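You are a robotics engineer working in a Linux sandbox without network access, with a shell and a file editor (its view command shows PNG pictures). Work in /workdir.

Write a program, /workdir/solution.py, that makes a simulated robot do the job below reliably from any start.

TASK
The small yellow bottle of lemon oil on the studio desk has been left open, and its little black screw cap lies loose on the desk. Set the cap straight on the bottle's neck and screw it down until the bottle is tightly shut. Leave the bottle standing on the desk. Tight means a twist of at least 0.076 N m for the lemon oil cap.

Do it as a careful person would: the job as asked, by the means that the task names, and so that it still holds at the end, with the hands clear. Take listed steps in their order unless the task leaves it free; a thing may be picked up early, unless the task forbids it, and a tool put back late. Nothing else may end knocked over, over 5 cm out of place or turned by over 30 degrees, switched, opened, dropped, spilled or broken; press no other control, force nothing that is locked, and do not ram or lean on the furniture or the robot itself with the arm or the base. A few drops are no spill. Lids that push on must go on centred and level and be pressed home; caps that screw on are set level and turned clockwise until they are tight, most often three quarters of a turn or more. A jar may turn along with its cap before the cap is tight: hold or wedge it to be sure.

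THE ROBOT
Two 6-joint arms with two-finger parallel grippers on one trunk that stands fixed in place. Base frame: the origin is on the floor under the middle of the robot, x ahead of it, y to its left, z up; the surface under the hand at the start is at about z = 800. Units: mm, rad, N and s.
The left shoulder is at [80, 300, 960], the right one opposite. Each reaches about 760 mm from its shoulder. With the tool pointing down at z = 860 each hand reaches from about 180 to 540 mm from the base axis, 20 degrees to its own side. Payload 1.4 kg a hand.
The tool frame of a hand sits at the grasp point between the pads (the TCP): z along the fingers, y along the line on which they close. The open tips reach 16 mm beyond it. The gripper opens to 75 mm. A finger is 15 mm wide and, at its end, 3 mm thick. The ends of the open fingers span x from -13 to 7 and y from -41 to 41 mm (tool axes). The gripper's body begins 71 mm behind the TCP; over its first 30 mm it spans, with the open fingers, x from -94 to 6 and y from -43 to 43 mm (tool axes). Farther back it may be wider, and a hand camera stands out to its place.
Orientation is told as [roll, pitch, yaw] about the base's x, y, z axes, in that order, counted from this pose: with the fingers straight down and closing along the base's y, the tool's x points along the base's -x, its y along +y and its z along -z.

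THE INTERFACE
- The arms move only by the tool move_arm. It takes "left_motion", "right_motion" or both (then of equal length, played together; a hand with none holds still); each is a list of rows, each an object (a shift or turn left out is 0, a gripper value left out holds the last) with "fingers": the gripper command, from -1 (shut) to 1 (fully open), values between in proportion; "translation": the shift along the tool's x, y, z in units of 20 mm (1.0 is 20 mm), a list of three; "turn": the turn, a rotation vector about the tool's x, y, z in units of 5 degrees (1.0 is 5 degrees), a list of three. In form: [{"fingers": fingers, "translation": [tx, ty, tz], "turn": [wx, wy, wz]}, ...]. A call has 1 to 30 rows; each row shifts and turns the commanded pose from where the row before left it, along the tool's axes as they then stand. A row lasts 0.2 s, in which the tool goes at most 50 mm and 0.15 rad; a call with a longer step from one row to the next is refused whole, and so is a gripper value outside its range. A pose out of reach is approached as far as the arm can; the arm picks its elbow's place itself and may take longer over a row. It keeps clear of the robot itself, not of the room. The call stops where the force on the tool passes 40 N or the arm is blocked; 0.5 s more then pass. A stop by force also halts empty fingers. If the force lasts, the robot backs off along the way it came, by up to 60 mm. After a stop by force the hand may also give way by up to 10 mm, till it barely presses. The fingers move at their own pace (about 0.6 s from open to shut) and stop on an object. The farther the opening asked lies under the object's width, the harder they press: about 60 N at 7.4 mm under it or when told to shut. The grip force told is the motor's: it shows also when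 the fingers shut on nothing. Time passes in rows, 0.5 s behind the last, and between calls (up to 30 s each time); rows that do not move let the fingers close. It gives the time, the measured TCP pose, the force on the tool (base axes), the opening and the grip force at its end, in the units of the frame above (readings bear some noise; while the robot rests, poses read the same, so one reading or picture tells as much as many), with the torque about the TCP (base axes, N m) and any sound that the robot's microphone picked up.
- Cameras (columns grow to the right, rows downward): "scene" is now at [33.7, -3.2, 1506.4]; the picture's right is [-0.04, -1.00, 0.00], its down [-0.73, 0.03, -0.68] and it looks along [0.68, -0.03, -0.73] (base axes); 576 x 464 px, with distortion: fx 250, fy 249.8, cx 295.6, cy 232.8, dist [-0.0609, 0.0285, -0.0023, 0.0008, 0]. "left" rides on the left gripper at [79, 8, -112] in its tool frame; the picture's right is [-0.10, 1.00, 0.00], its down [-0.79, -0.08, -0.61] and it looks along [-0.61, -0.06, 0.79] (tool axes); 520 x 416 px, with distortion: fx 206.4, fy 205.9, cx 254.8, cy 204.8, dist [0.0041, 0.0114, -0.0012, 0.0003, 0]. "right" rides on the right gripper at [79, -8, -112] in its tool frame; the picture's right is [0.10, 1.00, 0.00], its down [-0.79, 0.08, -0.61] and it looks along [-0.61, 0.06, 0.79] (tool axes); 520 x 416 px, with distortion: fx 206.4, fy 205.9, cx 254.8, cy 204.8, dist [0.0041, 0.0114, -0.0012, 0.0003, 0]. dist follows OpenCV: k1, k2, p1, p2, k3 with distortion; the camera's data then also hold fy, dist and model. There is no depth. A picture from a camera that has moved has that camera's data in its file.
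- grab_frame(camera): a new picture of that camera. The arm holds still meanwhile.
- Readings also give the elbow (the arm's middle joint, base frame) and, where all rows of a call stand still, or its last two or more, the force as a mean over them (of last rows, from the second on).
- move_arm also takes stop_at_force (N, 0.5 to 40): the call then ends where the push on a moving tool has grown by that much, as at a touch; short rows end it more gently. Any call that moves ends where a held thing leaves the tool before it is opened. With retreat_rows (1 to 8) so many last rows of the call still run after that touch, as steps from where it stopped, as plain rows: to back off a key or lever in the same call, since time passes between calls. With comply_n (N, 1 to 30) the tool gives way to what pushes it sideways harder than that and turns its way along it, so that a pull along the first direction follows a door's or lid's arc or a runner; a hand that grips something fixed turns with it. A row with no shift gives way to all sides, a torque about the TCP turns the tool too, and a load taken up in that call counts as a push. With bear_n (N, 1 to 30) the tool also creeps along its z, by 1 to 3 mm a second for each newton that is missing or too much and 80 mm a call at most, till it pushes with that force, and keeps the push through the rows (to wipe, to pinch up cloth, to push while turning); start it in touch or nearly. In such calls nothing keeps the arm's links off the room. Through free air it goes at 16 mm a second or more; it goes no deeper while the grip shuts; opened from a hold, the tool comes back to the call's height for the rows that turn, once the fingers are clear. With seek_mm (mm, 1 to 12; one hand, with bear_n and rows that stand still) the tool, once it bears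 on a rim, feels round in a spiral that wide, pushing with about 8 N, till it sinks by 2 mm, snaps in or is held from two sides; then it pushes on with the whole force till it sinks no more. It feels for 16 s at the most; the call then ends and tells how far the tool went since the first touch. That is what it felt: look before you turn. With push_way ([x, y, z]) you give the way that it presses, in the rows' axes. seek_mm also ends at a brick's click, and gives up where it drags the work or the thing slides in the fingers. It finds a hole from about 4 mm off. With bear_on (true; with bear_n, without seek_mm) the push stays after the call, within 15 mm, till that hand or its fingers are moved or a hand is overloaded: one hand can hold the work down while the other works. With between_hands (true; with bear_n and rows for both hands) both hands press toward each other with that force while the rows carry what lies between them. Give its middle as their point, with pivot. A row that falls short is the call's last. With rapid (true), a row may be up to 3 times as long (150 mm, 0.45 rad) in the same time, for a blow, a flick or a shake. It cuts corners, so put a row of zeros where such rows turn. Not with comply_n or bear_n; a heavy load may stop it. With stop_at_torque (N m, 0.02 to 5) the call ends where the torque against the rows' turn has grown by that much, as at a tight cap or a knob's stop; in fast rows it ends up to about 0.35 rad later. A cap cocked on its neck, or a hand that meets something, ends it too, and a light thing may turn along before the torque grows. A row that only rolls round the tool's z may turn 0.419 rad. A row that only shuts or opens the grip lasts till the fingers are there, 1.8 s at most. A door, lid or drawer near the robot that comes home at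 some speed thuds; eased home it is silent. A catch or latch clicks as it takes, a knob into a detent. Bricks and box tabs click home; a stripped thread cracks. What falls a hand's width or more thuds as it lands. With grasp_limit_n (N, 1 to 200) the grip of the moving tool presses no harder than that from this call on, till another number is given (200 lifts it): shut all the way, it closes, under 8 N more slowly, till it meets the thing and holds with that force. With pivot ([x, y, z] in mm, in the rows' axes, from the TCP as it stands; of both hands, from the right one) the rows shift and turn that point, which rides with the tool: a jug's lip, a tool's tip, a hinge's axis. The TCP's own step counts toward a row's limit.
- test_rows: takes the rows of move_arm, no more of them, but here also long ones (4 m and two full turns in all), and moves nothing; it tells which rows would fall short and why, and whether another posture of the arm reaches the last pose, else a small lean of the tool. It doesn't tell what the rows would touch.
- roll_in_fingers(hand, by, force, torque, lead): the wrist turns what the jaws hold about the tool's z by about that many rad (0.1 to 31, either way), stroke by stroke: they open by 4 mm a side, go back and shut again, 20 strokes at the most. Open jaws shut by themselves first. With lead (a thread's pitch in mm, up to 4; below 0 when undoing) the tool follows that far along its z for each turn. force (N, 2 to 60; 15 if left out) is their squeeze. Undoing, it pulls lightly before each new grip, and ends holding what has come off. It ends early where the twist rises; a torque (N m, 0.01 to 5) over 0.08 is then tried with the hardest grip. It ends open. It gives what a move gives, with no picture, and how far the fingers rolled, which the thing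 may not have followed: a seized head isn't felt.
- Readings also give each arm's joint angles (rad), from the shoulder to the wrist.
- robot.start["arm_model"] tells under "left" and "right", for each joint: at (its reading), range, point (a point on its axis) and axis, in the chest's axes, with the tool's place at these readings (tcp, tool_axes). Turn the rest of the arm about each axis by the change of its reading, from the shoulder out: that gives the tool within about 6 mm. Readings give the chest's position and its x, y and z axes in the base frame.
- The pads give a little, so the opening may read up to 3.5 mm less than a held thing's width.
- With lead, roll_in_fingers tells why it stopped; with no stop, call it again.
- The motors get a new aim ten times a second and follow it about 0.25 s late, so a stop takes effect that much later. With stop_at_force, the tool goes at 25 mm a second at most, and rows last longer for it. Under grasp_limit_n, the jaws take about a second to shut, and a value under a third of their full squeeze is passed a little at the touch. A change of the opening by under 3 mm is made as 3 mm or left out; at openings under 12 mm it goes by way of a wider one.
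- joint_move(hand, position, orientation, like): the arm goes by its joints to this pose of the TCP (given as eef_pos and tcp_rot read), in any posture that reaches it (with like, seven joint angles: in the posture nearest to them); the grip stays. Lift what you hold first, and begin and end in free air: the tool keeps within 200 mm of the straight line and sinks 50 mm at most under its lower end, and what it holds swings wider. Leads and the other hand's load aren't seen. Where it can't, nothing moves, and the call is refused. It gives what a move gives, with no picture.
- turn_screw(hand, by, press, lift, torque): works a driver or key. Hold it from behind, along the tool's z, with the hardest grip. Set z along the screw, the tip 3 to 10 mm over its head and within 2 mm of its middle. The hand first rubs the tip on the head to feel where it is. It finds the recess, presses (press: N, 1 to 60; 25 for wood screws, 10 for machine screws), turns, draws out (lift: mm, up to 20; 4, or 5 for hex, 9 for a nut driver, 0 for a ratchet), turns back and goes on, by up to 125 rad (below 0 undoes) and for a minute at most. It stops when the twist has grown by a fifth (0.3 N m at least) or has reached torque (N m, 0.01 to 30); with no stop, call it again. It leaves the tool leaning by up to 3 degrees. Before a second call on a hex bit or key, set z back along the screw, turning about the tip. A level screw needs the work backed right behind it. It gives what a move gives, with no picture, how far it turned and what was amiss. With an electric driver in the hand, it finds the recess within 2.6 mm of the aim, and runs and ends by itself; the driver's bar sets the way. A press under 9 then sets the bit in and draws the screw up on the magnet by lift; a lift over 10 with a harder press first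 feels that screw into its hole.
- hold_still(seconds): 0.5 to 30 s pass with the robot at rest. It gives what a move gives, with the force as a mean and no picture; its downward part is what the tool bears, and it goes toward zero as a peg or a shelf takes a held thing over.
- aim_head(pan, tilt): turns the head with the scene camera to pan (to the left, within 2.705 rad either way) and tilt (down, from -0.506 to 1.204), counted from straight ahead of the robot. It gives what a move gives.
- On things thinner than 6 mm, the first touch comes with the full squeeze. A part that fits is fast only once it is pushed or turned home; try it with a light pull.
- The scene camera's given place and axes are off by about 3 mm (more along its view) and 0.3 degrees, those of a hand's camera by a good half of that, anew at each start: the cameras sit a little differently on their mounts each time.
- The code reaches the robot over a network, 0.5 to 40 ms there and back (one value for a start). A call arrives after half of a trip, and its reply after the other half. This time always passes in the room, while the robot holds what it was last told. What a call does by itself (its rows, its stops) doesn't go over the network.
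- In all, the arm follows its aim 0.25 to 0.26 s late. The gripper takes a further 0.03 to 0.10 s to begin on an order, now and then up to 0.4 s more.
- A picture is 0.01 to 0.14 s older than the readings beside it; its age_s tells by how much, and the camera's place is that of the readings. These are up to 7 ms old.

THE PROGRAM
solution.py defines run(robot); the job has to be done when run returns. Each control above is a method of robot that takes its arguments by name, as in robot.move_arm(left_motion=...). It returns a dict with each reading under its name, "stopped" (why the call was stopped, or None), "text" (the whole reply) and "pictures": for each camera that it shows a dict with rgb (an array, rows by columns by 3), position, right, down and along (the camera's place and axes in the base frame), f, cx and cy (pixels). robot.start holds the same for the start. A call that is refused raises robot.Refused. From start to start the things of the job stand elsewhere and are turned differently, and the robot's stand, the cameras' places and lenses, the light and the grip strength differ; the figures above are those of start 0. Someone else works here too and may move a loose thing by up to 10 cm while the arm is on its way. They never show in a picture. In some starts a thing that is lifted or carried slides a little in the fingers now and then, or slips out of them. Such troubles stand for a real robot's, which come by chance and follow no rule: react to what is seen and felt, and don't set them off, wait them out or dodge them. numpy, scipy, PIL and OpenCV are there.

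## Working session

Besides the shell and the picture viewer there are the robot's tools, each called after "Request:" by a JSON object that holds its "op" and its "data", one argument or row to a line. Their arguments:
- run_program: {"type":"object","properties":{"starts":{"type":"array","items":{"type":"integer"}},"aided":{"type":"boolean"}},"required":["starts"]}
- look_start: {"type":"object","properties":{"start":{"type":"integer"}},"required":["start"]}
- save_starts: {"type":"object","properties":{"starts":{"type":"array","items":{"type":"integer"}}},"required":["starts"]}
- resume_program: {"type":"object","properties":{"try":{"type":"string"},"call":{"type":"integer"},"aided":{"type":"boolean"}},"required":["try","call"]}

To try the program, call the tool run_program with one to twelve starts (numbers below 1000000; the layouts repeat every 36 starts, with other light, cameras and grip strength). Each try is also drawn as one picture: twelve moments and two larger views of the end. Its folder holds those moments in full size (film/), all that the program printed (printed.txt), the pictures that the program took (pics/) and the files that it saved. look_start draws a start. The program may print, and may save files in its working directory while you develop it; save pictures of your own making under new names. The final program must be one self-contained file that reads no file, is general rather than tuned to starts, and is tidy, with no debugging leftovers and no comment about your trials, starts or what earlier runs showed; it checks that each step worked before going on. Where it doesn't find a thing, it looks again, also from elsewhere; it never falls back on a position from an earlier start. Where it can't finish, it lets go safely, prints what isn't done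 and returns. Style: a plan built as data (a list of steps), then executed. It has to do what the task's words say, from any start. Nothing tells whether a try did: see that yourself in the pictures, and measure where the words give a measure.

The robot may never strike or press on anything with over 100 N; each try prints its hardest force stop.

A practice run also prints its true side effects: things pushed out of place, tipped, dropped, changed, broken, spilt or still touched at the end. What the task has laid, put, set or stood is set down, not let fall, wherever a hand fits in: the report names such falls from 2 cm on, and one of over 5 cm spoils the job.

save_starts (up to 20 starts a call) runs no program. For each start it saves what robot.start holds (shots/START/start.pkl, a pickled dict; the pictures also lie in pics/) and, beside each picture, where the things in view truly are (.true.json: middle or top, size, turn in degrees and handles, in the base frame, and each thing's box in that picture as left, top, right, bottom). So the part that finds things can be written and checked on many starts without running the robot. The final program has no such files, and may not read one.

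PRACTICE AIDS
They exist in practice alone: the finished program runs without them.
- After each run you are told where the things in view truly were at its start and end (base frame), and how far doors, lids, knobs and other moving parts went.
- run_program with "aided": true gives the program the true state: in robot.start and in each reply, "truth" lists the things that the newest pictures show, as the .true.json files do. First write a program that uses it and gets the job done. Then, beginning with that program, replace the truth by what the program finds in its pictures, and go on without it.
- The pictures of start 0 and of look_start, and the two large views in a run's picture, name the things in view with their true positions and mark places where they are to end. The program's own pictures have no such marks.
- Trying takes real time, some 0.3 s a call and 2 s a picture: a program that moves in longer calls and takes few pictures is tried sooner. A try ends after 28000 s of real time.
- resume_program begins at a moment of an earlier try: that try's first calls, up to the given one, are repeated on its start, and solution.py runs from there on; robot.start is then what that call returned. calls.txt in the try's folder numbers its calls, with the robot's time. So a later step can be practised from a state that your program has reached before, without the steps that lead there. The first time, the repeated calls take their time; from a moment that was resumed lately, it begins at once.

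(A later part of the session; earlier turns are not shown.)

Request:
{"op": "run_program", "data": {
  "starts": [0,4,12,18,30,7],
  "aided": true
}}

```text
start 0: the program ran to its end; ended at 449 s after 538 calls; force stops 0; side effects: none; picture: runs/030_start0/film.png
truly, at the start (base frame, mm): lemon oil bottle middle [445.0, -210.0, 852.0], turned 68.0 degrees; headphones middle [521.0, 245.0, 842.0], turned -70.0 degrees; headphone lead middle [495.0, 423.0, 808.0]; right arrow key middle [367.0, -191.0, 678.0], slid to -0.0 (shut 0.0, open 2.0); down arrow key middle [367.0, -172.0, 678.0], slid to -0.0 (shut 0.0, open 2.0); microphone boom middle [515.0, -455.0, 1027.0], turned to -0.0 degrees (shut -5.0, open 45.0); left arrow key middle [367.0, -152.0, 678.0], slid to -0.0 (shut 0.0, open 2.0); left control key middle [367.0, 136.0, 678.0], slid to -0.0 (shut 0.0, open 2.0); left alt key middle [367.0, 107.0, 678.0], slid to -0.0 (shut 0.0, open 2.0); right control key middle [367.0, -96.0, 678.0], slid to -0.0 (shut 0.0, open 2.0); function key middle [367.0, 82.0, 678.0], slid to -0.0 (shut 0.0, open 2.0); gate pedal middle [700.0, -295.0, 820.0], turned -95.0 degrees; right alt key middle [367.0, -66.0, 678.0], slid to -0.0 (shut 0.0, open 2.0); chorus pedal footswitch middle [696.0, -217.0, 847.0], slid to -0.0 (shut 0.0, open 4.0); lemon oil cap middle [530.0, -10.0, 811.0], turned -90.0 degrees; monitor controller mono switch middle [732.0, 255.0, 868.0], turned to -0.0 degrees (shut 0.0, open 38.0)
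truly, at the end (base frame, mm): lemon oil bottle middle [462.0, -209.0, 852.0], turned -36.0 degrees; lemon oil cap middle [462.0, -209.0, 897.0], turned -60.0 degrees; headphones middle [523.0, 250.0, 842.0], turned -69.0 degrees; right arrow key middle [367.0, -191.0, 678.0], slid to -0.0 (shut 0.0, open 2.0); down arrow key middle [367.0, -172.0, 678.0], slid to -0.0 (shut 0.0, open 2.0); left arrow key middle [367.0, -152.0, 678.0], slid to -0.0 (shut 0.0, open 2.0); up arrow key middle [387.0, -172.0, 678.0], slid to -0.0 (shut 0.0, open 2.0); headphone lead middle [495.0, 424.0, 808.0]; left control key middle [367.0, 136.0, 678.0], slid to -0.0 (shut 0.0, open 2.0); right control key middle [367.0, -96.0, 678.0], slid to -0.0 (shut 0.0, open 2.0); left shift key middle [391.0, 135.0, 678.0], slid to -0.0 (shut 0.0, open 2.0); right shift key middle [391.0, -106.0, 678.0], slid to -0.0 (shut 0.0, open 2.0); microphone boom middle [515.0, -455.0, 1027.0], turned to -0.0 degrees (shut -5.0, open 45.0); left alt key middle [367.0, 107.0, 678.0], slid to -0.0 (shut 0.0, open 2.0); z key middle [391.0, 110.0, 678.0], slid to -0.0 (shut 0.0, open 2.0); right alt key middle [367.0, -66.0, 678.0], slid to -0.0 (shut 0.0, open 2.0)
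truly, parts that move: right arrow key slides from 0 (shut) to 2 (open) mm: -0 at the start, -0 to -0 on the way, -0 at the end; down arrow key slides from 0 (shut) to 2 (open) mm: -0 at the start, -0 to -0 on the way, -0 at the end; microphone boom turns from -5 (shut) to 45 (open) degrees: -0 at the start, -0 to -0 on the way, -0 at the end; left arrow key slides from 0 (shut) to 2 (open) mm: -0 at the start, -0 to -0 on the way, -0 at the end; left control key slides from 0 (shut) to 2 (open) mm: -0 at the start, -0 to -0 on the way, -0 at the end; left alt key slides from 0 (shut) to 2 (open) mm: -0 at the start, -0 to -0 on the way, -0 at the end; right control key slides from 0 (shut) to 2 (open) mm: -0 at the start, -0 to -0 on the way, -0 at the end; function key slides from 0 (shut) to 2 (open) mm: -0 at the start, -0 to -0 on the way, -0 at the end
Could not stand the bottle back in its place: the right arm was stopped: stopped in row 1 (right hand): the arm was blocked; the commanded pose is now the measured one.
The bottle is tightly shut and stands on the desk.

start 4: the program ran to its end; ended at 439 s after 527 calls; force stops 0; side effects: none; picture: runs/030_start4/film.png
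truly, at the start (base frame, mm): lemon oil bottle middle [504.0, 7.0, 852.0], turned 99.0 degrees; headphones middle [421.0, 295.0, 842.0], turned -70.0 degrees; headphone lead middle [395.0, 473.0, 808.0]; chorus pedal footswitch middle [596.0, -167.0, 847.0], slid to -0.0 (shut 0.0, open 4.0); gate pedal middle [600.0, -245.0, 820.0], turned -95.0 degrees; microphone boom middle [415.0, -405.0, 1027.0], turned to -0.0 degrees (shut -5.0, open 45.0); left control key middle [267.0, 186.0, 678.0], slid to -0.0 (shut 0.0, open 2.0); gate pedal level knob middle [635.0, -233.0, 848.0], turned to 108.0 degrees (shut 0.0, open 270.0); gate pedal depth knob middle [633.0, -263.0, 848.0], turned to 108.0 degrees (shut 0.0, open 270.0); chorus pedal middle [630.0, -165.0, 820.0], turned -86.0 degrees; left alt key middle [267.0, 157.0, 678.0], slid to -0.0 (shut 0.0, open 2.0); preamp power switch middle [632.0, -340.0, 911.0], turned to 38.0 degrees (shut 0.0, open 38.0); pick box lid middle [620.0, -85.0, 849.0], turned -78.0 degrees; lemon oil cap middle [430.0, 40.0, 811.0], turned -90.0 degrees; pick box middle [620.0, -85.0, 823.0], turned -78.0 degrees; chorus pedal depth knob middle [665.0, -178.0, 848.0], turned to 108.0 degrees (shut 0.0, open 270.0)
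truly, at the end (base frame, mm): lemon oil bottle middle [514.0, 10.0, 852.0], turned -8.0 degrees; headphones middle [421.0, 295.0, 842.0], turned -70.0 degrees; microphone boom middle [415.0, -405.0, 1027.0], turned to -0.0 degrees (shut -5.0, open 45.0); left control key middle [267.0, 186.0, 678.0], slid to -0.0 (shut 0.0, open 2.0); headphone lead middle [395.0, 473.0, 808.0]; left alt key middle [267.0, 157.0, 678.0], slid to -0.0 (shut 0.0, open 2.0); lemon oil cap middle [514.0, 10.0, 897.0], turned -50.0 degrees; right control key middle [267.0, -46.0, 678.0], slid to -0.0 (shut 0.0, open 2.0); space bar middle [267.0, 60.0, 678.0], slid to -0.0 (shut 0.0, open 2.0); gate pedal middle [600.0, -245.0, 820.0], turned -95.0 degrees; right alt key middle [267.0, -16.0, 678.0], slid to -0.0 (shut 0.0, open 2.0); monitor controller mono switch middle [632.0, 305.0, 868.0], turned to -0.0 degrees (shut 0.0, open 38.0); monitor controller mute switch middle [632.0, 350.0, 868.0], turned to -0.0 degrees (shut 0.0, open 38.0); computer keyboard middle [309.0, 20.0, 667.0], turned -90.0 degrees; chorus pedal middle [630.0, -165.0, 820.0], turned -86.0 degrees; mint tin middle [680.0, 220.0, 995.0], turned -80.0 degrees
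truly, parts that move: chorus pedal footswitch slides from 0 (shut) to 4 (open) mm: -0 at the start, -0 to -0 on the way, -0 at the end; microphone boom turns from -5 (shut) to 45 (open) degrees: -0 at the start, -0 to -0 on the way, -0 at the end; left control key slides from 0 (shut) to 2 (open) mm: -0 at the start, -0 to -0 on the way, -0 at the end; gate pedal level knob turns from 0 (shut) to 270 (open) degrees: 108 at the start, 108 to 108 on the way, 108 at the end; gate pedal depth knob turns from 0 (shut) to 270 (open) degrees: 108 at the start, 108 to 108 on the way, 108 at the end; left alt key slides from 0 (shut) to 2 (open) mm: -0 at the start, -0 to -0 on the way, -0 at the end; preamp power switch turns from 0 (shut) to 38 (open) degrees: 38 at the start, 38 to 38 on the way, 38 at the end; chorus pedal depth knob turns from 0 (shut) to 270 (open) degrees: 108 at the start, 108 to 108 on the way, 108 at the end
The bottle is tightly shut and stands on the desk.

start 12: the program ran to its end; ended at 463 s after 529 calls; force stops 0; side effects: none; picture: runs/030_start12/film.png
truly, at the start (base frame, mm): lemon oil bottle middle [530.0, -104.0, 852.0], turned -3.0 degrees; headphones middle [421.0, 345.0, 842.0], turned -70.0 degrees; microphone boom middle [415.0, -355.0, 1027.0], turned to -0.0 degrees (shut -5.0, open 45.0); left control key middle [267.0, 236.0, 678.0], slid to -0.0 (shut 0.0, open 2.0); left alt key middle [267.0, 207.0, 678.0], slid to -0.0 (shut 0.0, open 2.0); function key middle [267.0, 182.0, 678.0], slid to -0.0 (shut 0.0, open 2.0); headphone lead middle [395.0, 523.0, 808.0]; lemon oil cap middle [430.0, 90.0, 811.0], turned -90.0 degrees; right arrow key middle [267.0, -91.0, 678.0], slid to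 -0.0 (shut 0.0, open 2.0); down arrow key middle [267.0, -72.0, 678.0], slid to -0.0 (shut 0.0, open 2.0); gate pedal footswitch middle [566.0, -192.0, 847.0], slid to -0.0 (shut 0.0, open 4.0); space bar middle [267.0, 110.0, 678.0], slid to -0.0 (shut 0.0, open 2.0); left arrow key middle [267.0, -52.0, 678.0], slid to -0.0 (shut 0.0, open 2.0); gate pedal middle [600.0, -195.0, 820.0], turned -95.0 degrees; computer keyboard middle [309.0, 70.0, 667.0], turned -90.0 degrees; right control key middle [267.0, 4.0, 678.0], slid to -0.0 (shut 0.0, open 2.0)
truly, at the end (base frame, mm): lemon oil bottle middle [531.0, -112.0, 852.0], turned -100.0 degrees; headphones middle [421.0, 345.0, 842.0], turned -70.0 degrees; microphone boom middle [415.0, -355.0, 1027.0], turned to -0.0 degrees (shut -5.0, open 45.0); left control key middle [267.0, 236.0, 678.0], slid to -0.0 (shut 0.0, open 2.0); left alt key middle [267.0, 207.0, 678.0], slid to -0.0 (shut 0.0, open 2.0); lemon oil cap middle [531.0, -112.0, 897.0], turned -56.0 degrees; function key middle [267.0, 182.0, 678.0], slid to -0.0 (shut 0.0, open 2.0); gate pedal footswitch middle [566.0, -192.0, 847.0], slid to -0.0 (shut 0.0, open 4.0); right arrow key middle [267.0, -91.0, 678.0], slid to -0.0 (shut 0.0, open 2.0); space bar middle [267.0, 110.0, 678.0], slid to -0.0 (shut 0.0, open 2.0); down arrow key middle [267.0, -72.0, 678.0], slid to -0.0 (shut 0.0, open 2.0); headphone lead middle [395.0, 523.0, 808.0]; left arrow key middle [267.0, -52.0, 678.0], slid to -0.0 (shut 0.0, open 2.0); computer keyboard middle [309.0, 70.0, 667.0], turned -90.0 degrees; gate pedal middle [600.0, -195.0, 820.0], turned -95.0 degrees; right alt key middle [267.0, 34.0, 678.0], slid to -0.0 (shut 0.0, open 2.0)
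truly, parts that move: microphone boom turns from -5 (shut) to 45 (open) degrees: -0 at the start, -0 to -0 on the way, -0 at the end; left control key slides from 0 (shut) to 2 (open) mm: -0 at the start, -0 to -0 on the way, -0 at the end; left alt key slides from 0 (shut) to 2 (open) mm: -0 at the start, -0 to -0 on the way, -0 at the end; function key slides from 0 (shut) to 2 (open) mm: -0 at the start, -0 to -0 on the way, -0 at the end; right arrow key slides from 0 (shut) to 2 (open) mm: -0 at the start, -0 to -0 on the way, -0 at the end; down arrow key slides from 0 (shut) to 2 (open) mm: -0 at the start, -0 to -0 on the way, -0 at the end; gate pedal footswitch slides from 0 (shut) to 4 (open) mm: -0 at the start, -0 to -0 on the way, -0 at the end; space bar slides from 0 (shut) to 2 (open) mm: -0 at the start, -0 to -0 on the way, -0 at the end
Could not stand the bottle within upright reach: the bottle is not where it was.
Could not stand the bottle within upright reach: the bottle is not where it was.
Could not stand the bottle within upright reach: the bottle is not where it was.
Could not stand the bottle within upright reach: the bottle is not where it was.
Could not stand the bottle within upright reach: the bottle is not where it was.
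The bottle is tightly shut and stands on the desk.

start 18: the program ran to its end; ended at 466 s after 552 calls; force stops 0; side effects: none; picture: runs/030_start18/film.png
truly, at the start (base frame, mm): lemon oil bottle middle [420.0, -177.0, 852.0], turned -16.0 degrees; headphones middle [471.0, 245.0, 842.0], turned -70.0 degrees; headphone lead middle [445.0, 423.0, 808.0]; microphone boom middle [465.0, -455.0, 1027.0], turned to -0.0 degrees (shut -5.0, open 45.0); right arrow key middle [317.0, -191.0, 678.0], slid to -0.0 (shut 0.0, open 2.0); down arrow key middle [317.0, -172.0, 678.0], slid to -0.0 (shut 0.0, open 2.0); gate pedal middle [650.0, -295.0, 820.0], turned -95.0 degrees; left arrow key middle [317.0, -152.0, 678.0], slid to -0.0 (shut 0.0, open 2.0); left control key middle [317.0, 136.0, 678.0], slid to -0.0 (shut 0.0, open 2.0); left alt key middle [317.0, 107.0, 678.0], slid to -0.0 (shut 0.0, open 2.0); gate pedal depth knob middle [683.0, -313.0, 848.0], turned to 108.0 degrees (shut 0.0, open 270.0); gate pedal level knob middle [685.0, -283.0, 848.0], turned to 108.0 degrees (shut 0.0, open 270.0); preamp power switch middle [682.0, -390.0, 911.0], turned to 38.0 degrees (shut 0.0, open 38.0); chorus pedal middle [680.0, -215.0, 820.0], turned -86.0 degrees; right control key middle [317.0, -96.0, 678.0], slid to -0.0 (shut 0.0, open 2.0); function key middle [317.0, 82.0, 678.0], slid to -0.0 (shut 0.0, open 2.0)
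truly, at the end (base frame, mm): lemon oil bottle middle [431.0, -178.0, 852.0], turned 164.0 degrees; lemon oil cap middle [431.0, -178.0, 897.0], turned -137.0 degrees; headphones middle [471.0, 245.0, 842.0], turned -70.0 degrees; headphone lead middle [445.0, 423.0, 808.0]; right arrow key middle [317.0, -191.0, 678.0], slid to -0.0 (shut 0.0, open 2.0); down arrow key middle [317.0, -172.0, 678.0], slid to -0.0 (shut 0.0, open 2.0); left arrow key middle [317.0, -152.0, 678.0], slid to -0.0 (shut 0.0, open 2.0); microphone boom middle [465.0, -455.0, 1027.0], turned to -0.0 degrees (shut -5.0, open 45.0); left control key middle [317.0, 136.0, 678.0], slid to -0.0 (shut 0.0, open 2.0); right control key middle [317.0, -96.0, 678.0], slid to -0.0 (shut 0.0, open 2.0); left alt key middle [317.0, 107.0, 678.0], slid to -0.0 (shut 0.0, open 2.0); right alt key middle [317.0, -66.0, 678.0], slid to -0.0 (shut 0.0, open 2.0); function key middle [317.0, 82.0, 678.0], slid to -0.0 (shut 0.0, open 2.0); computer keyboard middle [359.0, -30.0, 667.0], turned -90.0 degrees; space bar middle [317.0, 10.0, 678.0], slid to -0.0 (shut 0.0, open 2.0); gate pedal middle [650.0, -295.0, 820.0], turned -95.0 degrees
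truly, parts that move: microphone boom turns from -5 (shut) to 45 (open) degrees: -0 at the start, -0 to -0 on the way, -0 at the end; right arrow key slides from 0 (shut) to 2 (open) mm: -0 at the start, -0 to -0 on the way, -0 at the end; down arrow key slides from 0 (shut) to 2 (open) mm: -0 at the start, -0 to -0 on the way, -0 at the end; left arrow key slides from 0 (shut) to 2 (open) mm: -0 at the start, -0 to -0 on the way, -0 at the end; left control key slides from 0 (shut) to 2 (open) mm: -0 at the start, -0 to -0 on the way, -0 at the end; left alt key slides from 0 (shut) to 2 (open) mm: -0 at the start, -0 to -0 on the way, -0 at the end; gate pedal depth knob turns from 0 (shut) to 270 (open) degrees: 108 at the start, 108 to 108 on the way, 108 at the end; gate pedal level knob turns from 0 (shut) to 270 (open) degrees: 108 at the start, 108 to 108 on the way, 108 at the end
The bottle is tightly shut and stands on the desk.

start 30: the program ran to its end; ended at 484 s after 592 calls; force stops 0; side effects: none; picture: runs/030_start30/film.png
truly, at the start (base frame, mm): lemon oil bottle middle [601.0, -69.0, 852.0], turned -11.0 degrees; headphones middle [521.0, 295.0, 842.0], turned -70.0 degrees; headphone lead middle [495.0, 473.0, 808.0]; left shift key middle [391.0, 185.0, 678.0], slid to -0.0 (shut 0.0, open 2.0); left control key middle [367.0, 186.0, 678.0], slid to -0.0 (shut 0.0, open 2.0); z key middle [391.0, 160.0, 678.0], slid to -0.0 (shut 0.0, open 2.0); left alt key middle [367.0, 157.0, 678.0], slid to -0.0 (shut 0.0, open 2.0); x key middle [391.0, 140.0, 678.0], slid to -0.0 (shut 0.0, open 2.0); right arrow key middle [367.0, -141.0, 678.0], slid to -0.0 (shut 0.0, open 2.0); function key middle [367.0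, 132.0, 678.0], slid to -0.0 (shut 0.0, open 2.0); c key middle [391.0, 121.0, 678.0], slid to -0.0 (shut 0.0, open 2.0); microphone boom middle [515.0, -405.0, 1027.0], turned to -0.0 degrees (shut -5.0, open 45.0); down arrow key middle [367.0, -122.0, 678.0], slid to -0.0 (shut 0.0, open 2.0); up arrow key middle [387.0, -122.0, 678.0], slid to -0.0 (shut 0.0, open 2.0); v key middle [391.0, 101.0, 678.0], slid to -0.0 (shut 0.0, open 2.0); left arrow key middle [367.0, -102.0, 678.0], slid to -0.0 (shut 0.0, open 2.0)
truly, at the end (base frame, mm): lemon oil bottle middle [617.0, -73.0, 852.0], turned -111.0 degrees; headphones middle [521.0, 295.0, 842.0], turned -70.0 degrees; microphone boom middle [515.0, -405.0, 1027.0], turned to -0.0 degrees (shut -5.0, open 45.0); left control key middle [367.0, 186.0, 678.0], slid to -0.0 (shut 0.0, open 2.0); right arrow key middle [367.0, -141.0, 678.0], slid to -0.0 (shut 0.0, open 2.0); left shift key middle [391.0, 185.0, 678.0], slid to -0.0 (shut 0.0, open 2.0); left alt key middle [367.0, 157.0, 678.0], slid to -0.0 (shut 0.0, open 2.0); down arrow key middle [367.0, -122.0, 678.0], slid to -0.0 (shut 0.0, open 2.0); z key middle [391.0, 160.0, 678.0], slid to -0.0 (shut 0.0, open 2.0); function key middle [367.0, 132.0, 678.0], slid to -0.0 (shut 0.0, open 2.0); up arrow key middle [387.0, -122.0, 678.0], slid to -0.0 (shut 0.0, open 2.0); left arrow key middle [367.0, -102.0, 678.0], slid to -0.0 (shut 0.0, open 2.0); x key middle [391.0, 140.0, 678.0], slid to -0.0 (shut 0.0, open 2.0); c key middle [391.0, 121.0, 678.0], slid to -0.0 (shut 0.0, open 2.0); headphone lead middle [495.0, 473.0, 808.0]; v key middle [391.0, 101.0, 678.0], slid to -0.0 (shut 0.0, open 2.0)
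truly, parts that move: left shift key slides from 0 (shut) to 2 (open) mm: -0 at the start, -0 to -0 on the way, -0 at the end; left control key slides from 0 (shut) to 2 (open) mm: -0 at the start, -0 to -0 on the way, -0 at the end; z key slides from 0 (shut) to 2 (open) mm: -0 at the start, -0 to -0 on the way, -0 at the end; left alt key slides from 0 (shut) to 2 (open) mm: -0 at the start, -0 to -0 on the way, -0 at the end; x key slides from 0 (shut) to 2 (open) mm: -0 at the start, -0 to -0 on the way, -0 at the end; right arrow key slides from 0 (shut) to 2 (open) mm: -0 at the start, -0 to -0 on the way, -0 at the end; function key slides from 0 (shut) to 2 (open) mm: -0 at the start, -0 to -0 on the way, -0 at the end; c key slides from 0 (shut) to 2 (open) mm: -0 at the start, -0 to -0 on the way, -0 at the end
The bottle is tightly shut and stands on the desk.

start 7: the program ran to its end; ended at 441 s after 523 calls; force stops 0; side effects: none; picture: runs/030_start7/film.png
truly, at the start (base frame, mm): lemon oil bottle middle [565.0, -177.0, 852.0], turned 8.0 degrees; headphones middle [521.0, 295.0, 842.0], turned -70.0 degrees; headphone lead middle [495.0, 473.0, 808.0]; left shift key middle [391.0, 185.0, 678.0], slid to -0.0 (shut 0.0, open 2.0); left control key middle [367.0, 186.0, 678.0], slid to -0.0 (shut 0.0, open 2.0); z key middle [391.0, 160.0, 678.0], slid to -0.0 (shut 0.0, open 2.0); left alt key middle [367.0, 157.0, 678.0], slid to -0.0 (shut 0.0, open 2.0); x key middle [391.0, 140.0, 678.0], slid to -0.0 (shut 0.0, open 2.0); right arrow key middle [367.0, -141.0, 678.0], slid to -0.0 (shut 0.0, open 2.0); function key middle [367.0, 132.0, 678.0], slid to -0.0 (shut 0.0, open 2.0); c key middle [391.0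, 121.0, 678.0], slid to -0.0 (shut 0.0, open 2.0); microphone boom middle [515.0, -405.0, 1027.0], turned to -0.0 degrees (shut -5.0, open 45.0); down arrow key middle [367.0, -122.0, 678.0], slid to -0.0 (shut 0.0, open 2.0); up arrow key middle [387.0, -122.0, 678.0], slid to -0.0 (shut 0.0, open 2.0); v key middle [391.0, 101.0, 678.0], slid to -0.0 (shut 0.0, open 2.0); left arrow key middle [367.0, -102.0, 678.0], slid to -0.0 (shut 0.0, open 2.0)
truly, at the end (base frame, mm): lemon oil bottle middle [570.0, -177.0, 852.0], turned -91.0 degrees; headphones middle [521.0, 295.0, 842.0], turned -70.0 degrees; microphone boom middle [515.0, -405.0, 1027.0], turned to -0.0 degrees (shut -5.0, open 45.0); left control key middle [367.0, 186.0, 678.0], slid to -0.0 (shut 0.0, open 2.0); right arrow key middle [367.0, -141.0, 678.0], slid to -0.0 (shut 0.0, open 2.0); lemon oil cap middle [570.0, -177.0, 897.0], turned -63.0 degrees; left shift key middle [391.0, 185.0, 678.0], slid to -0.0 (shut 0.0, open 2.0); down arrow key middle [367.0, -122.0, 678.0], slid to -0.0 (shut 0.0, open 2.0); left alt key middle [367.0, 157.0, 678.0], slid to -0.0 (shut 0.0, open 2.0); up arrow key middle [387.0, -122.0, 678.0], slid to -0.0 (shut 0.0, open 2.0); left arrow key middle [367.0, -102.0, 678.0], slid to -0.0 (shut 0.0, open 2.0); function key middle [367.0, 132.0, 678.0], slid to -0.0 (shut 0.0, open 2.0); headphone lead middle [495.0, 473.0, 808.0]; right control key middle [367.0, -46.0, 678.0], slid to -0.0 (shut 0.0, open 2.0); b key middle [391.0, 82.0, 678.0], slid to -0.0 (shut 0.0, open 2.0); right shift key middle [391.0, -56.0, 678.0], slid to -0.0 (shut 0.0, open 2.0)
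truly, parts that move: left shift key slides from 0 (shut) to 2 (open) mm: -0 at the start, -0 to -0 on the way, -0 at the end; left control key slides from 0 (shut) to 2 (open) mm: -0 at the start, -0 to -0 on the way, -0 at the end; z key slides from 0 (shut) to 2 (open) mm: -0 at the start, -0 to -0 on the way, -0 at the end; left alt key slides from 0 (shut) to 2 (open) mm: -0 at the start, -0 to -0 on the way, -0 at the end; x key slides from 0 (shut) to 2 (open) mm: -0 at the start, -0 to -0 on the way, -0 at the end; right arrow key slides from 0 (shut) to 2 (open) mm: -0 at the start, -0 to -0 on the way, -0 at the end; function key slides from 0 (shut) to 2 (open) mm: -0 at the start, -0 to -0 on the way, -0 at the end; c key slides from 0 (shut) to 2 (open) mm: -0 at the start, -0 to -0 on the way, -0 at the end
The bottle is tightly shut and stands on the desk.
```

```bash
cd /workdir; for r in runs/030_*; do echo $r; grep -E "stroke|rim_h|PRINT|!" $r/log.txt | cut -c1-190; echo "aims: $(grep -c aim_cap $r/log.txt)"; done
```

```text
runs/030_start0
  rim_height @205-207 89.84
  stroke @207-248 0.035 Tz -1 0 -2 1 -5 0 *-5 -2 5 -4 -3 0 9 2 5 1 1 6 8 6 4 8 3 3 10 7 4 14 9 9 8 3 10 9
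  rim_height @251-253 88.88
  stroke @253-293 0.040 Tz 5 6 2 6 -3 1 *2 -4 4 -1 0 -4 -2 3 11 8 7 8 9 7 10 5 6 9 5 5 10 9 9 8 10 3 9 12 4 4 2 1
  rim_height @297-299 87.86
  stroke @299-343 0.036 Tz 3 6 8 3 6 4 *3 3 4 8 1 0 -3 -1 -6 1 9 6 6 6 6 4 7 13 9 11 11 10 9 8 9 8 7 15 8 4 6 11 5 3 4 5 0 1
  rim_height @348-350 87.07
  stroke @350-403 0.149 Tz 1 -1 -3 1 1 -2 *1 0 -1 0 -2 5 9 5 -2 2 3 6 9 3 7 12 10 9 15 16 18 17 22 28 25 24 24 24 28 26 23 22 16 14 11 2 0 2
  rim_height @406-408 86.33
  rim_height @410-412 86.43
  stroke @412-457 0.199 Tz 5 1 7 7 6 5 *0 3 5 4 1 -4 -4 -7 -2 -8 15 27 21 29 25 21 26 23 24 23 27 26 28 23 27 28 28 25 25 22 24 25 20 21 16 8 1 -3 2
  rim_height @460-462 86.75
   ! stops so far: 1 | stopped in row 1 (right hand): the arm was blocked; the commanded pose is now the measured one
PRINT Could not stand the bottle back in its place: the right arm was stopped: stopped in row 1 (right hand): the arm was blocked; the commanded pose is now the measured one.
   ! stops so far: 1
   ! stops so far: 1
   ! stops so far: 1
   ! stops so far: 1
   ! stops so far: 1
   ! stops so far: 1
   ! stops so far: 1
   ! stops so far: 1
   ! stops so far: 1
   ! stops so far: 1
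PRINT The bottle is tightly shut and stands on the desk.
aims: 19
runs/030_start12
PRINT Could not stand the bottle within upright reach: the bottle is not where it was.
PRINT Could not stand the bottle within upright reach: the bottle is not where it was.
PRINT Could not stand the bottle within upright reach: the bottle is not where it was.
PRINT Could not stand the bottle within upright reach: the bottle is not where it was.
PRINT Could not stand the bottle within upright reach: the bottle is not where it was.
  rim_height @232-234 89.94
  stroke @234-274 0.021 Tz 3 0 -5 2 11 1 *-4 0 -4 4 10 4 6 6 7 7 9 8 5 8 5 5 7 7 2 6 5 7 9 7 2 7 0 1
  rim_height @278-280 88.60
  stroke @280-319 0.037 Tz -5 6 4 6 2 5 *4 -2 1 -4 -1 6 7 10 10 7 9 7 8 11 -1 7 10 7 9 2 5 7 5 4 2 8 6 6 1 1 1 1 -1
  rim_height @323-325 87.66
  stroke @325-365 0.017 Tz 5 3 5 7 6 6 *5 0 6 7 3 2 4 0 10 11 8 5 9 7 9 9 5 10 3 5 9 6 4 11 7 7 5 4 1 1 4 7 4 3
  rim_height @369-371 87.67
  stroke @371-417 0.141 Tz 4 4 4 6 1 7 *1 -4 4 1 -3 -1 1 1 5 -3 7 6 14 4 10 4 8 13 11 11 16 18 18 24 23 23 24 25 27 22 19 19 16 8 12 3 3 -1
  rim_height @421-423 86.33
  rim_height @427-429 86.47
  stroke @429-470 0.227 Tz 3 3 1 3 1 5 *6 5 2 -1 -4 -1 6 -2 20 22 29 33 25 25 25 27 28 23 24 27 25 29 20 17 27 24 25 27 26 22 15 18 9 6 4
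  rim_height @474-476 86.36
PRINT The bottle is tightly shut and stands on the desk.
aims: 15
runs/030_start18
  rim_height @191-193 89.76
  stroke @193-229 -0.038 Tz 7 6 6 8 -3 1 *2 -1 5 -1 3 5 6 0 8 2 7 -4 5 5 0 1 5 6 4 6 4 2 -2 2 6 9 3 5 2
  rim_height @232-234 88.92
  stroke @234-273 -0.008 Tz 5 4 2 0 5 4 *-2 0 1 -5 3 -11 0 2 0 2 3 -1 2 4 8 2 3 3 2 3 2 1 3 0 1 2 -5 4 4 1 3 5 5
  rim_height @276-278 87.74
  stroke @278-318 -0.036 Tz 3 6 5 8 4 1 *7 -2 -5 -4 -13 -5 -5 1 7 1 4 7 3 4 5 7 3 -2 0 1 -1 3 2 -1 0 0 -2 4 2 3 5 3 4 -2
  rim_height @322-324 87.11
  stroke @324-377 0.057 Tz -1 1 2 0 3 -7 *1 -3 -2 -1 2 4 -13 -8 2 -8 0 4 3 4 4 9 4 6 6 5 11 12 10 7 7 18 10 10 12 12 10 12 8 8 -2 1 -3 -2 1
  rim_height @381-383 86.65
  rim_height @386-388 86.44
  stroke @388-436 0.098 Tz 6 2 -5 1 -4 -3 *1 0 2 -7 -1 -7 -1 0 -5 11 15 15 12 17 15 15 15 15 17 16 14 11 17 13 20 17 16 11 21 18 15 16 7 1 -4 -4 -1 -8
  rim_height @439-441 86.84
  stroke @441-493 0.163 Tz -5 -1 5 1 5 -1 *4 -4 7 -4 2 0 5 2 2 16 14 8 26 10 18 24 19 17 16 18 20 17 21 18 24 24 24 19 16 15 15 12 11 15 5 5 -2 -3
  rim_height @496-498 86.38
PRINT The bottle is tightly shut and stands on the desk.
aims: 21
runs/030_start30
  rim_height @274-276 88.81
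  stroke @276-311 0.009 Tz 3 2 5 3 1 3 *-2 -2 0 3 6 5 4 4 7 8 6 4 8 1 6 8 5 2 3 7 6 4 4 5 6 2 5
  rim_height @315-317 87.52
  stroke @317-362 0.003 Tz 2 4 -1 -1 4 3 *2 2 -4 -2 -5 -8 -6 -9 7 4 3 6 8 6 7 5 5 2 6 4 1 0 6 6 4 6 1 2 1 7 5 2 2 5 10
  rim_height @366-368 86.60
  stroke @368-420 -0.009 Tz 2 4 -4 -4 1 5 *2 -2 -10 -2 -4 -4 -2 -1 1 8 5 1 0 6 4 8 6 2 7 9 3 -1 -1 4 5 6 0 1 6 4 2 -4 -4 2 0 -1
  rim_height @423-425 86.13
  stroke @425-470 0.082 Tz 10 5 3 2 9 2 *-2 5 3 -2 -3 -4 -5 0 1 -4 0 5 5 2 4 -1 7 8 15 13 11 10 13 19 22 19 19 24 18 23 14 12 14 6 5 1 3 -6 -4
  rim_height @473-475 85.71
  rim_height @477-479 85.42
  stroke @479-526 0.149 Tz 6 0 6 5 -1 -3 *2 1 1 -7 -8 -12 0 -5 -5 18 13 19 17 20 21 22 24 20 21 18 17 16 18 21 19 16 20 24 18 20 14 13 12 5 8 8 1 -2
  rim_height @529-531 85.73
PRINT The bottle is tightly shut and stands on the desk.
aims: 41
runs/030_start4
  rim_height @213-215 89.04
  stroke @215-250 0.048 Tz 6 5 7 5 7 5 *1 7 2 0 3 8 13 9 12 8 13 13 7 7 5 9 15 12 7 10 13 11 14 14 15 9 12 10 7
  rim_height @253-255 88.29
  stroke @255-296 0.077 Tz 7 5 2 2 10 5 *2 8 11 5 8 -1 -1 7 15 12 11 10 16 15 11 12 10 5 15 9 16 18 16 14 15 16 9 5 12 15 7 4 2 2 1
  rim_height @299-301 87.34
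  stroke @301-342 0.076 Tz 8 6 4 7 6 4 *2 3 2 4 0 1 6 8 11 12 15 19 17 14 14 16 16 16 13 16 15 11 11 15 11 12 11 13 15 12 10 7 5 4 3
  rim_height @346-348 86.37
  stroke @348-404 0.198 Tz -1 -3 0 -5 1 0 *2 6 -2 -4 3 8 4 5 11 8 7 18 17 13 17 19 14 20 25 19 32 24 27 30 28 34 31 31 34 32 25 26 25 18 16 8 6 6 6 5 1
  rim_height @407-409 84.24
  rim_height @411-413 85.81
  stroke @413-467 0.305 Tz -6 2 2 0 4 -2 *-2 1 1 2 -2 2 1 2 16 13 9 33 29 35 31 37 34 36 29 36 38 38 40 37 35 35 32 34 34 34 39 31 26 21 17 13 9 0 5
  rim_height @471-473 85.99
PRINT The bottle is tightly shut and stands on the desk.
aims: 20
runs/030_start7
  rim_height @199-201 90.33
  stroke @201-236 -0.004 Tz 5 10 7 5 5 -2 *2 0 7 -3 3 6 9 4 8 3 9 9 9 4 2 7 10 2 6 4 6 5 7 5 9 5 5 6 5
  rim_height @239-241 87.53
  stroke @241-280 0.027 Tz 4 3 0 6 7 6 *1 1 1 -3 -3 -13 -3 5 -1 6 5 5 4 6 8 6 7 8 5 7 5 11 6 9 4 8 8 9 7 16 6 -8 1
  rim_height @283-285 88.43
  stroke @285-335 -0.009 Tz 4 3 1 4 7 -8 *3 -5 2 4 -3 -7 3 2 -5 5 7 2 7 5 4 6 6 2 6 4 9 6 8 9 4 5 8 3 7 13 4 4 9 0 -1
  rim_height @338-340 87.54
  stroke @340-394 0.125 Tz -2 1 -2 -4 1 -1 *1 -3 0 4 5 -7 7 0 -1 -4 1 2 5 3 5 7 5 10 15 18 12 19 19 20 22 25 30 24 28 27 28 24 18 12 8 10 -7 1 -2
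  rim_height @397-399 87.34
  rim_height @403-405 87.09
  stroke @405-462 0.210 Tz -3 -7 -2 -5 0 2 *-3 0 -1 1 -4 -1 -4 6 0 -6 1 5 16 24 24 25 32 28 22 24 25 34 25 28 21 27 23 21 22 32 26 30 25 18 14 12 8 3 0 -7 -5
  rim_height @466-468 87.64
PRINT The bottle is tightly shut and stands on the desk.
aims: 15
```

```bash
cd /workdir; head -75 runs/030_start12/log.txt | cut -c1-170; echo; tail -32 runs/030_start0/log.txt | cut -c1-170
```

```text
== let go @ 0
== look over the desk @ 2
 pic0 @10 scene b[530, -104, 852] t0 y-3 c[430, 90, 811] t0 y-90
    fit0 bottle [ 529.2 -106.6  800. ] ax[-0.  0.] q0.88
    fit1 cap [428.3  87.  800. ] ax[-0. -0.] q1.00
== stand the bottle within upright reach @ 10
 pic1 @17 right b[530, -104, 852] t0 y-3 c[430, 90, 811] t0 y-90
    fit2 bottle [ 536.4 -102.1  809. ] ax[-6.3 -1.4] q0.73
 pic2 @23 right b[530, -104, 852] t0 y-3 c[430, 90, 811] t0 y-90
    fit3 bottle [546.9 -93.3 805.9] ax[-25.6  -8.5] q0.34
    fit4 bottle [580.1 -84.5 798.6] ax[-0.7  2.5] q0.37
PRINT Could not stand the bottle within upright reach: the bottle is not where it was.
== let go @ 23
== look over the desk @ 25
 pic3 @30 scene b[530, -104, 852] t0 y-3 c[430, 90, 811] t0 y-90
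    fit5 bottle [ 529.3 -106.6  800. ] ax[-0.  0.] q0.86
    fit6 cap [428.2  87.  800. ] ax[-0. -0.] q1.00
== stand the bottle within upright reach @ 30
 pic4 @37 right b[530, -104, 852] t0 y-3 c[430, 90, 811] t0 y-90
    fit7 bottle [ 536.4 -103.4  809. ] ax[-5.5 -1. ] q0.75
 pic5 @43 right b[530, -104, 852] t0 y-3 c[430, 90, 811] t0 y-90
    fit8 bottle [531.1 -94.7 808. ] ax[-12.5  -9.5] q0.34
PRINT Could not stand the bottle within upright reach: the bottle is not where it was.
== let go @ 43
== look over the desk @ 45
 pic6 @50 scene b[530, -104, 852] t0 y-3 c[430, 90, 811] t0 y-90
    fit9 bottle [ 529.3 -106.7  800. ] ax[-0.   0.1] q0.90
    fit10 cap [428.3  87.  800. ] ax[-0. -0.] q1.00
== stand the bottle within upright reach @ 50
 pic7 @58 right b[530, -104, 852] t0 y-3 c[430, 90, 811] t0 y-90
    fit11 bottle [ 537.3 -103.6  808.6] ax[-5.5 -1.2] q0.70
 pic8 @63 right b[530, -104, 852] t0 y-3 c[430, 90, 811] t0 y-90
    fit12 bottle [ 538.3 -100.9  806. ] ax[-13.4  -2.4] q0.46
PRINT Could not stand the bottle within upright reach: the bottle is not where it was.
== let go @ 63
== look over the desk @ 65
 pic9 @70 scene b[530, -104, 852] t0 y-3 c[430, 90, 811] t0 y-90
    fit13 bottle [ 529.2 -106.6  800. ] ax[-0.  0.] q0.88
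    fit14 cap [428.3  86.9 800. ] ax[-0. -0.] q1.00
== stand the bottle within upright reach @ 70
 pic10 @77 right b[530, -104, 852] t0 y-3 c[430, 90, 811] t0 y-90
    fit15 bottle [ 536.1 -102.2  809. ] ax[-6.  -1.1] q0.74
 pic11 @82 right b[530, -104, 852] t0 y-3 c[430, 90, 811] t0 y-90
    fit16 bottle [541.1 -95.1 808.9] ax[-19.6  -7.7] q0.40
    fit17 bottle [ 512.9 -118.1  801.8] ax[-3.5  3.9] q0.21
PRINT Could not stand the bottle within upright reach: the bottle is not where it was.
== let go @ 82
== look over the desk @ 84
 pic12 @89 scene b[530, -104, 852] t0 y-3 c[430, 90, 811] t0 y-90
    fit18 bottle [ 529.2 -106.6  800. ] ax[-0.  0.] q0.88
    fit19 cap [428.2  87.  800. ] ax[-0. -0.] q1.00
== stand the bottle within upright reach @ 89
 pic13 @96 right b[530, -104, 852] t0 y-3 c[430, 90, 811] t0 y-90
    fit20 bottle [ 536.8 -103.9  808.5] ax[-4.7 -0.7] q0.74
 pic14 @102 right b[530, -104, 852] t0 y-3 c[430, 90, 811] t0 y-90
    fit21 bottle [535.2 -89.  804.9] ax[-5.2 -7.1] q0.32
PRINT Could not stand the bottle within upright reach: the bottle is not where it was.
== let go @ 102
== look over the desk @ 104
 pic15 @109 scene b[530, -104, 852] t0 y-3 c[430, 90, 811] t0 y-90
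    fit22 bottle [ 529.3 -106.7  800. ] ax[-0.  0.] q0.88
    fit23 cap [428.3  86.9 800. ] ax[-0. -0.] q1.00
== stand the bottle within upright reach @ 109
 pic16 @115 right b[530, -104, 852] t0 y-3 c[430, 90, 811] t0 y-90
    fit24 bottle [ 535.7 -102.4  808.8] ax[-4.3 -0.3] q0.75
 pic17 @121 right b[530, -104, 852] t0 y-3 c[430, 90, 811] t0 y-90
    fit25 bottle [540.8 -98.4 808.6] ax[-20.7  -5.3] q0.47
    fit26 bottle [581.7 -85.5 799.1] ax[-0.6  2.4] q0.40
  grip @126-127 right [530.4 -98.6 849.5] w43.4 lev[0. 0.]
  lift @127-133 [529.8 -99.4 858.9] F[ 3.8  1.3 -2. ]
  lower @139-148 [371.8  24.3 851.5] F[-3.5 -2.4 -0.2]
 pic18 @155 scene b[373, 16, 852] t0 y20 c[430, 90, 811] t0 y-90
    fit27 bottle [371.8  13.5 799.9] ax[-0.1  0. ] q0.87
    fit28 cap [428.3  86.9 800. ] ax[-0. -0.] q1.00
== pick the cap up @ 155

== withdraw @ 462
 pic39 @467 scene b[387, 42, 852] t0 y-3 c[387, 42, 897] t0 y-26
    fit70 bottle [391.7  42.6 800. ] ax[-0.  0.] q0.79
== stand the bottle back in its place @ 467
 pic40 @473 right b[387, 42, 852] t0 y-3 c[387, 42, 897] t0 y-26
    fit71 bottle [392.5  42.2 798.3] ax[ 0.2 -0.5] q0.70
 pic41 @479 right b[387, 42, 852] t0 y-3 c[387, 42, 897] t0 y-26
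    fit72 bottle [391.6  42.3 799.1] ax[2.7 2.2] q0.61
    fit73 bottle [391.5  42.1 799.1] ax[2.9 2.4] q0.61
  grip @481-482 right [400.2  50.7 844.5] w41.3 lev[0. 0.]
  lift @482-489 [398.3  48.5 853.2] F[-0.6  0.8 -3.5]
   ! stops so far: 1 | stopped in row 1 (right hand): the arm was blocked; the commanded pose is now the measured one
PRINT Could not stand the bottle back in its place: the right arm was stopped: stopped in row 1 (right hand): the arm was blocked; the commanded pose is now the measured 
== let go @ 524
   ! stops so far: 1
   ! stops so far: 1
   ! stops so far: 1
   ! stops so far: 1
   ! stops so far: 1
   ! stops so far: 1
  lower @525-530 [ 479.2 -205.   851.7] F[-0.9  0.3 -0.7]
   ! stops so far: 1
== look over the desk @ 531
   ! stops so far: 1
   ! stops so far: 1
   ! stops so far: 1
 pic42 @536 scene b[462, -209, 852] t0 y-36 c[462, -209, 897] t0 y-60
    fit74 bottle [ 469.9 -208.2  800. ] ax[-0. -0.] q0.60
== withdraw @ 536
 pic43 @538 scene b[462, -209, 852] t0 y-36 c[462, -209, 897] t0 y-60
    fit76 bottle [ 469.5 -207.7  800. ] ax[-0.  0.] q0.62
PRINT The bottle is tightly shut and stands on the desk.
```

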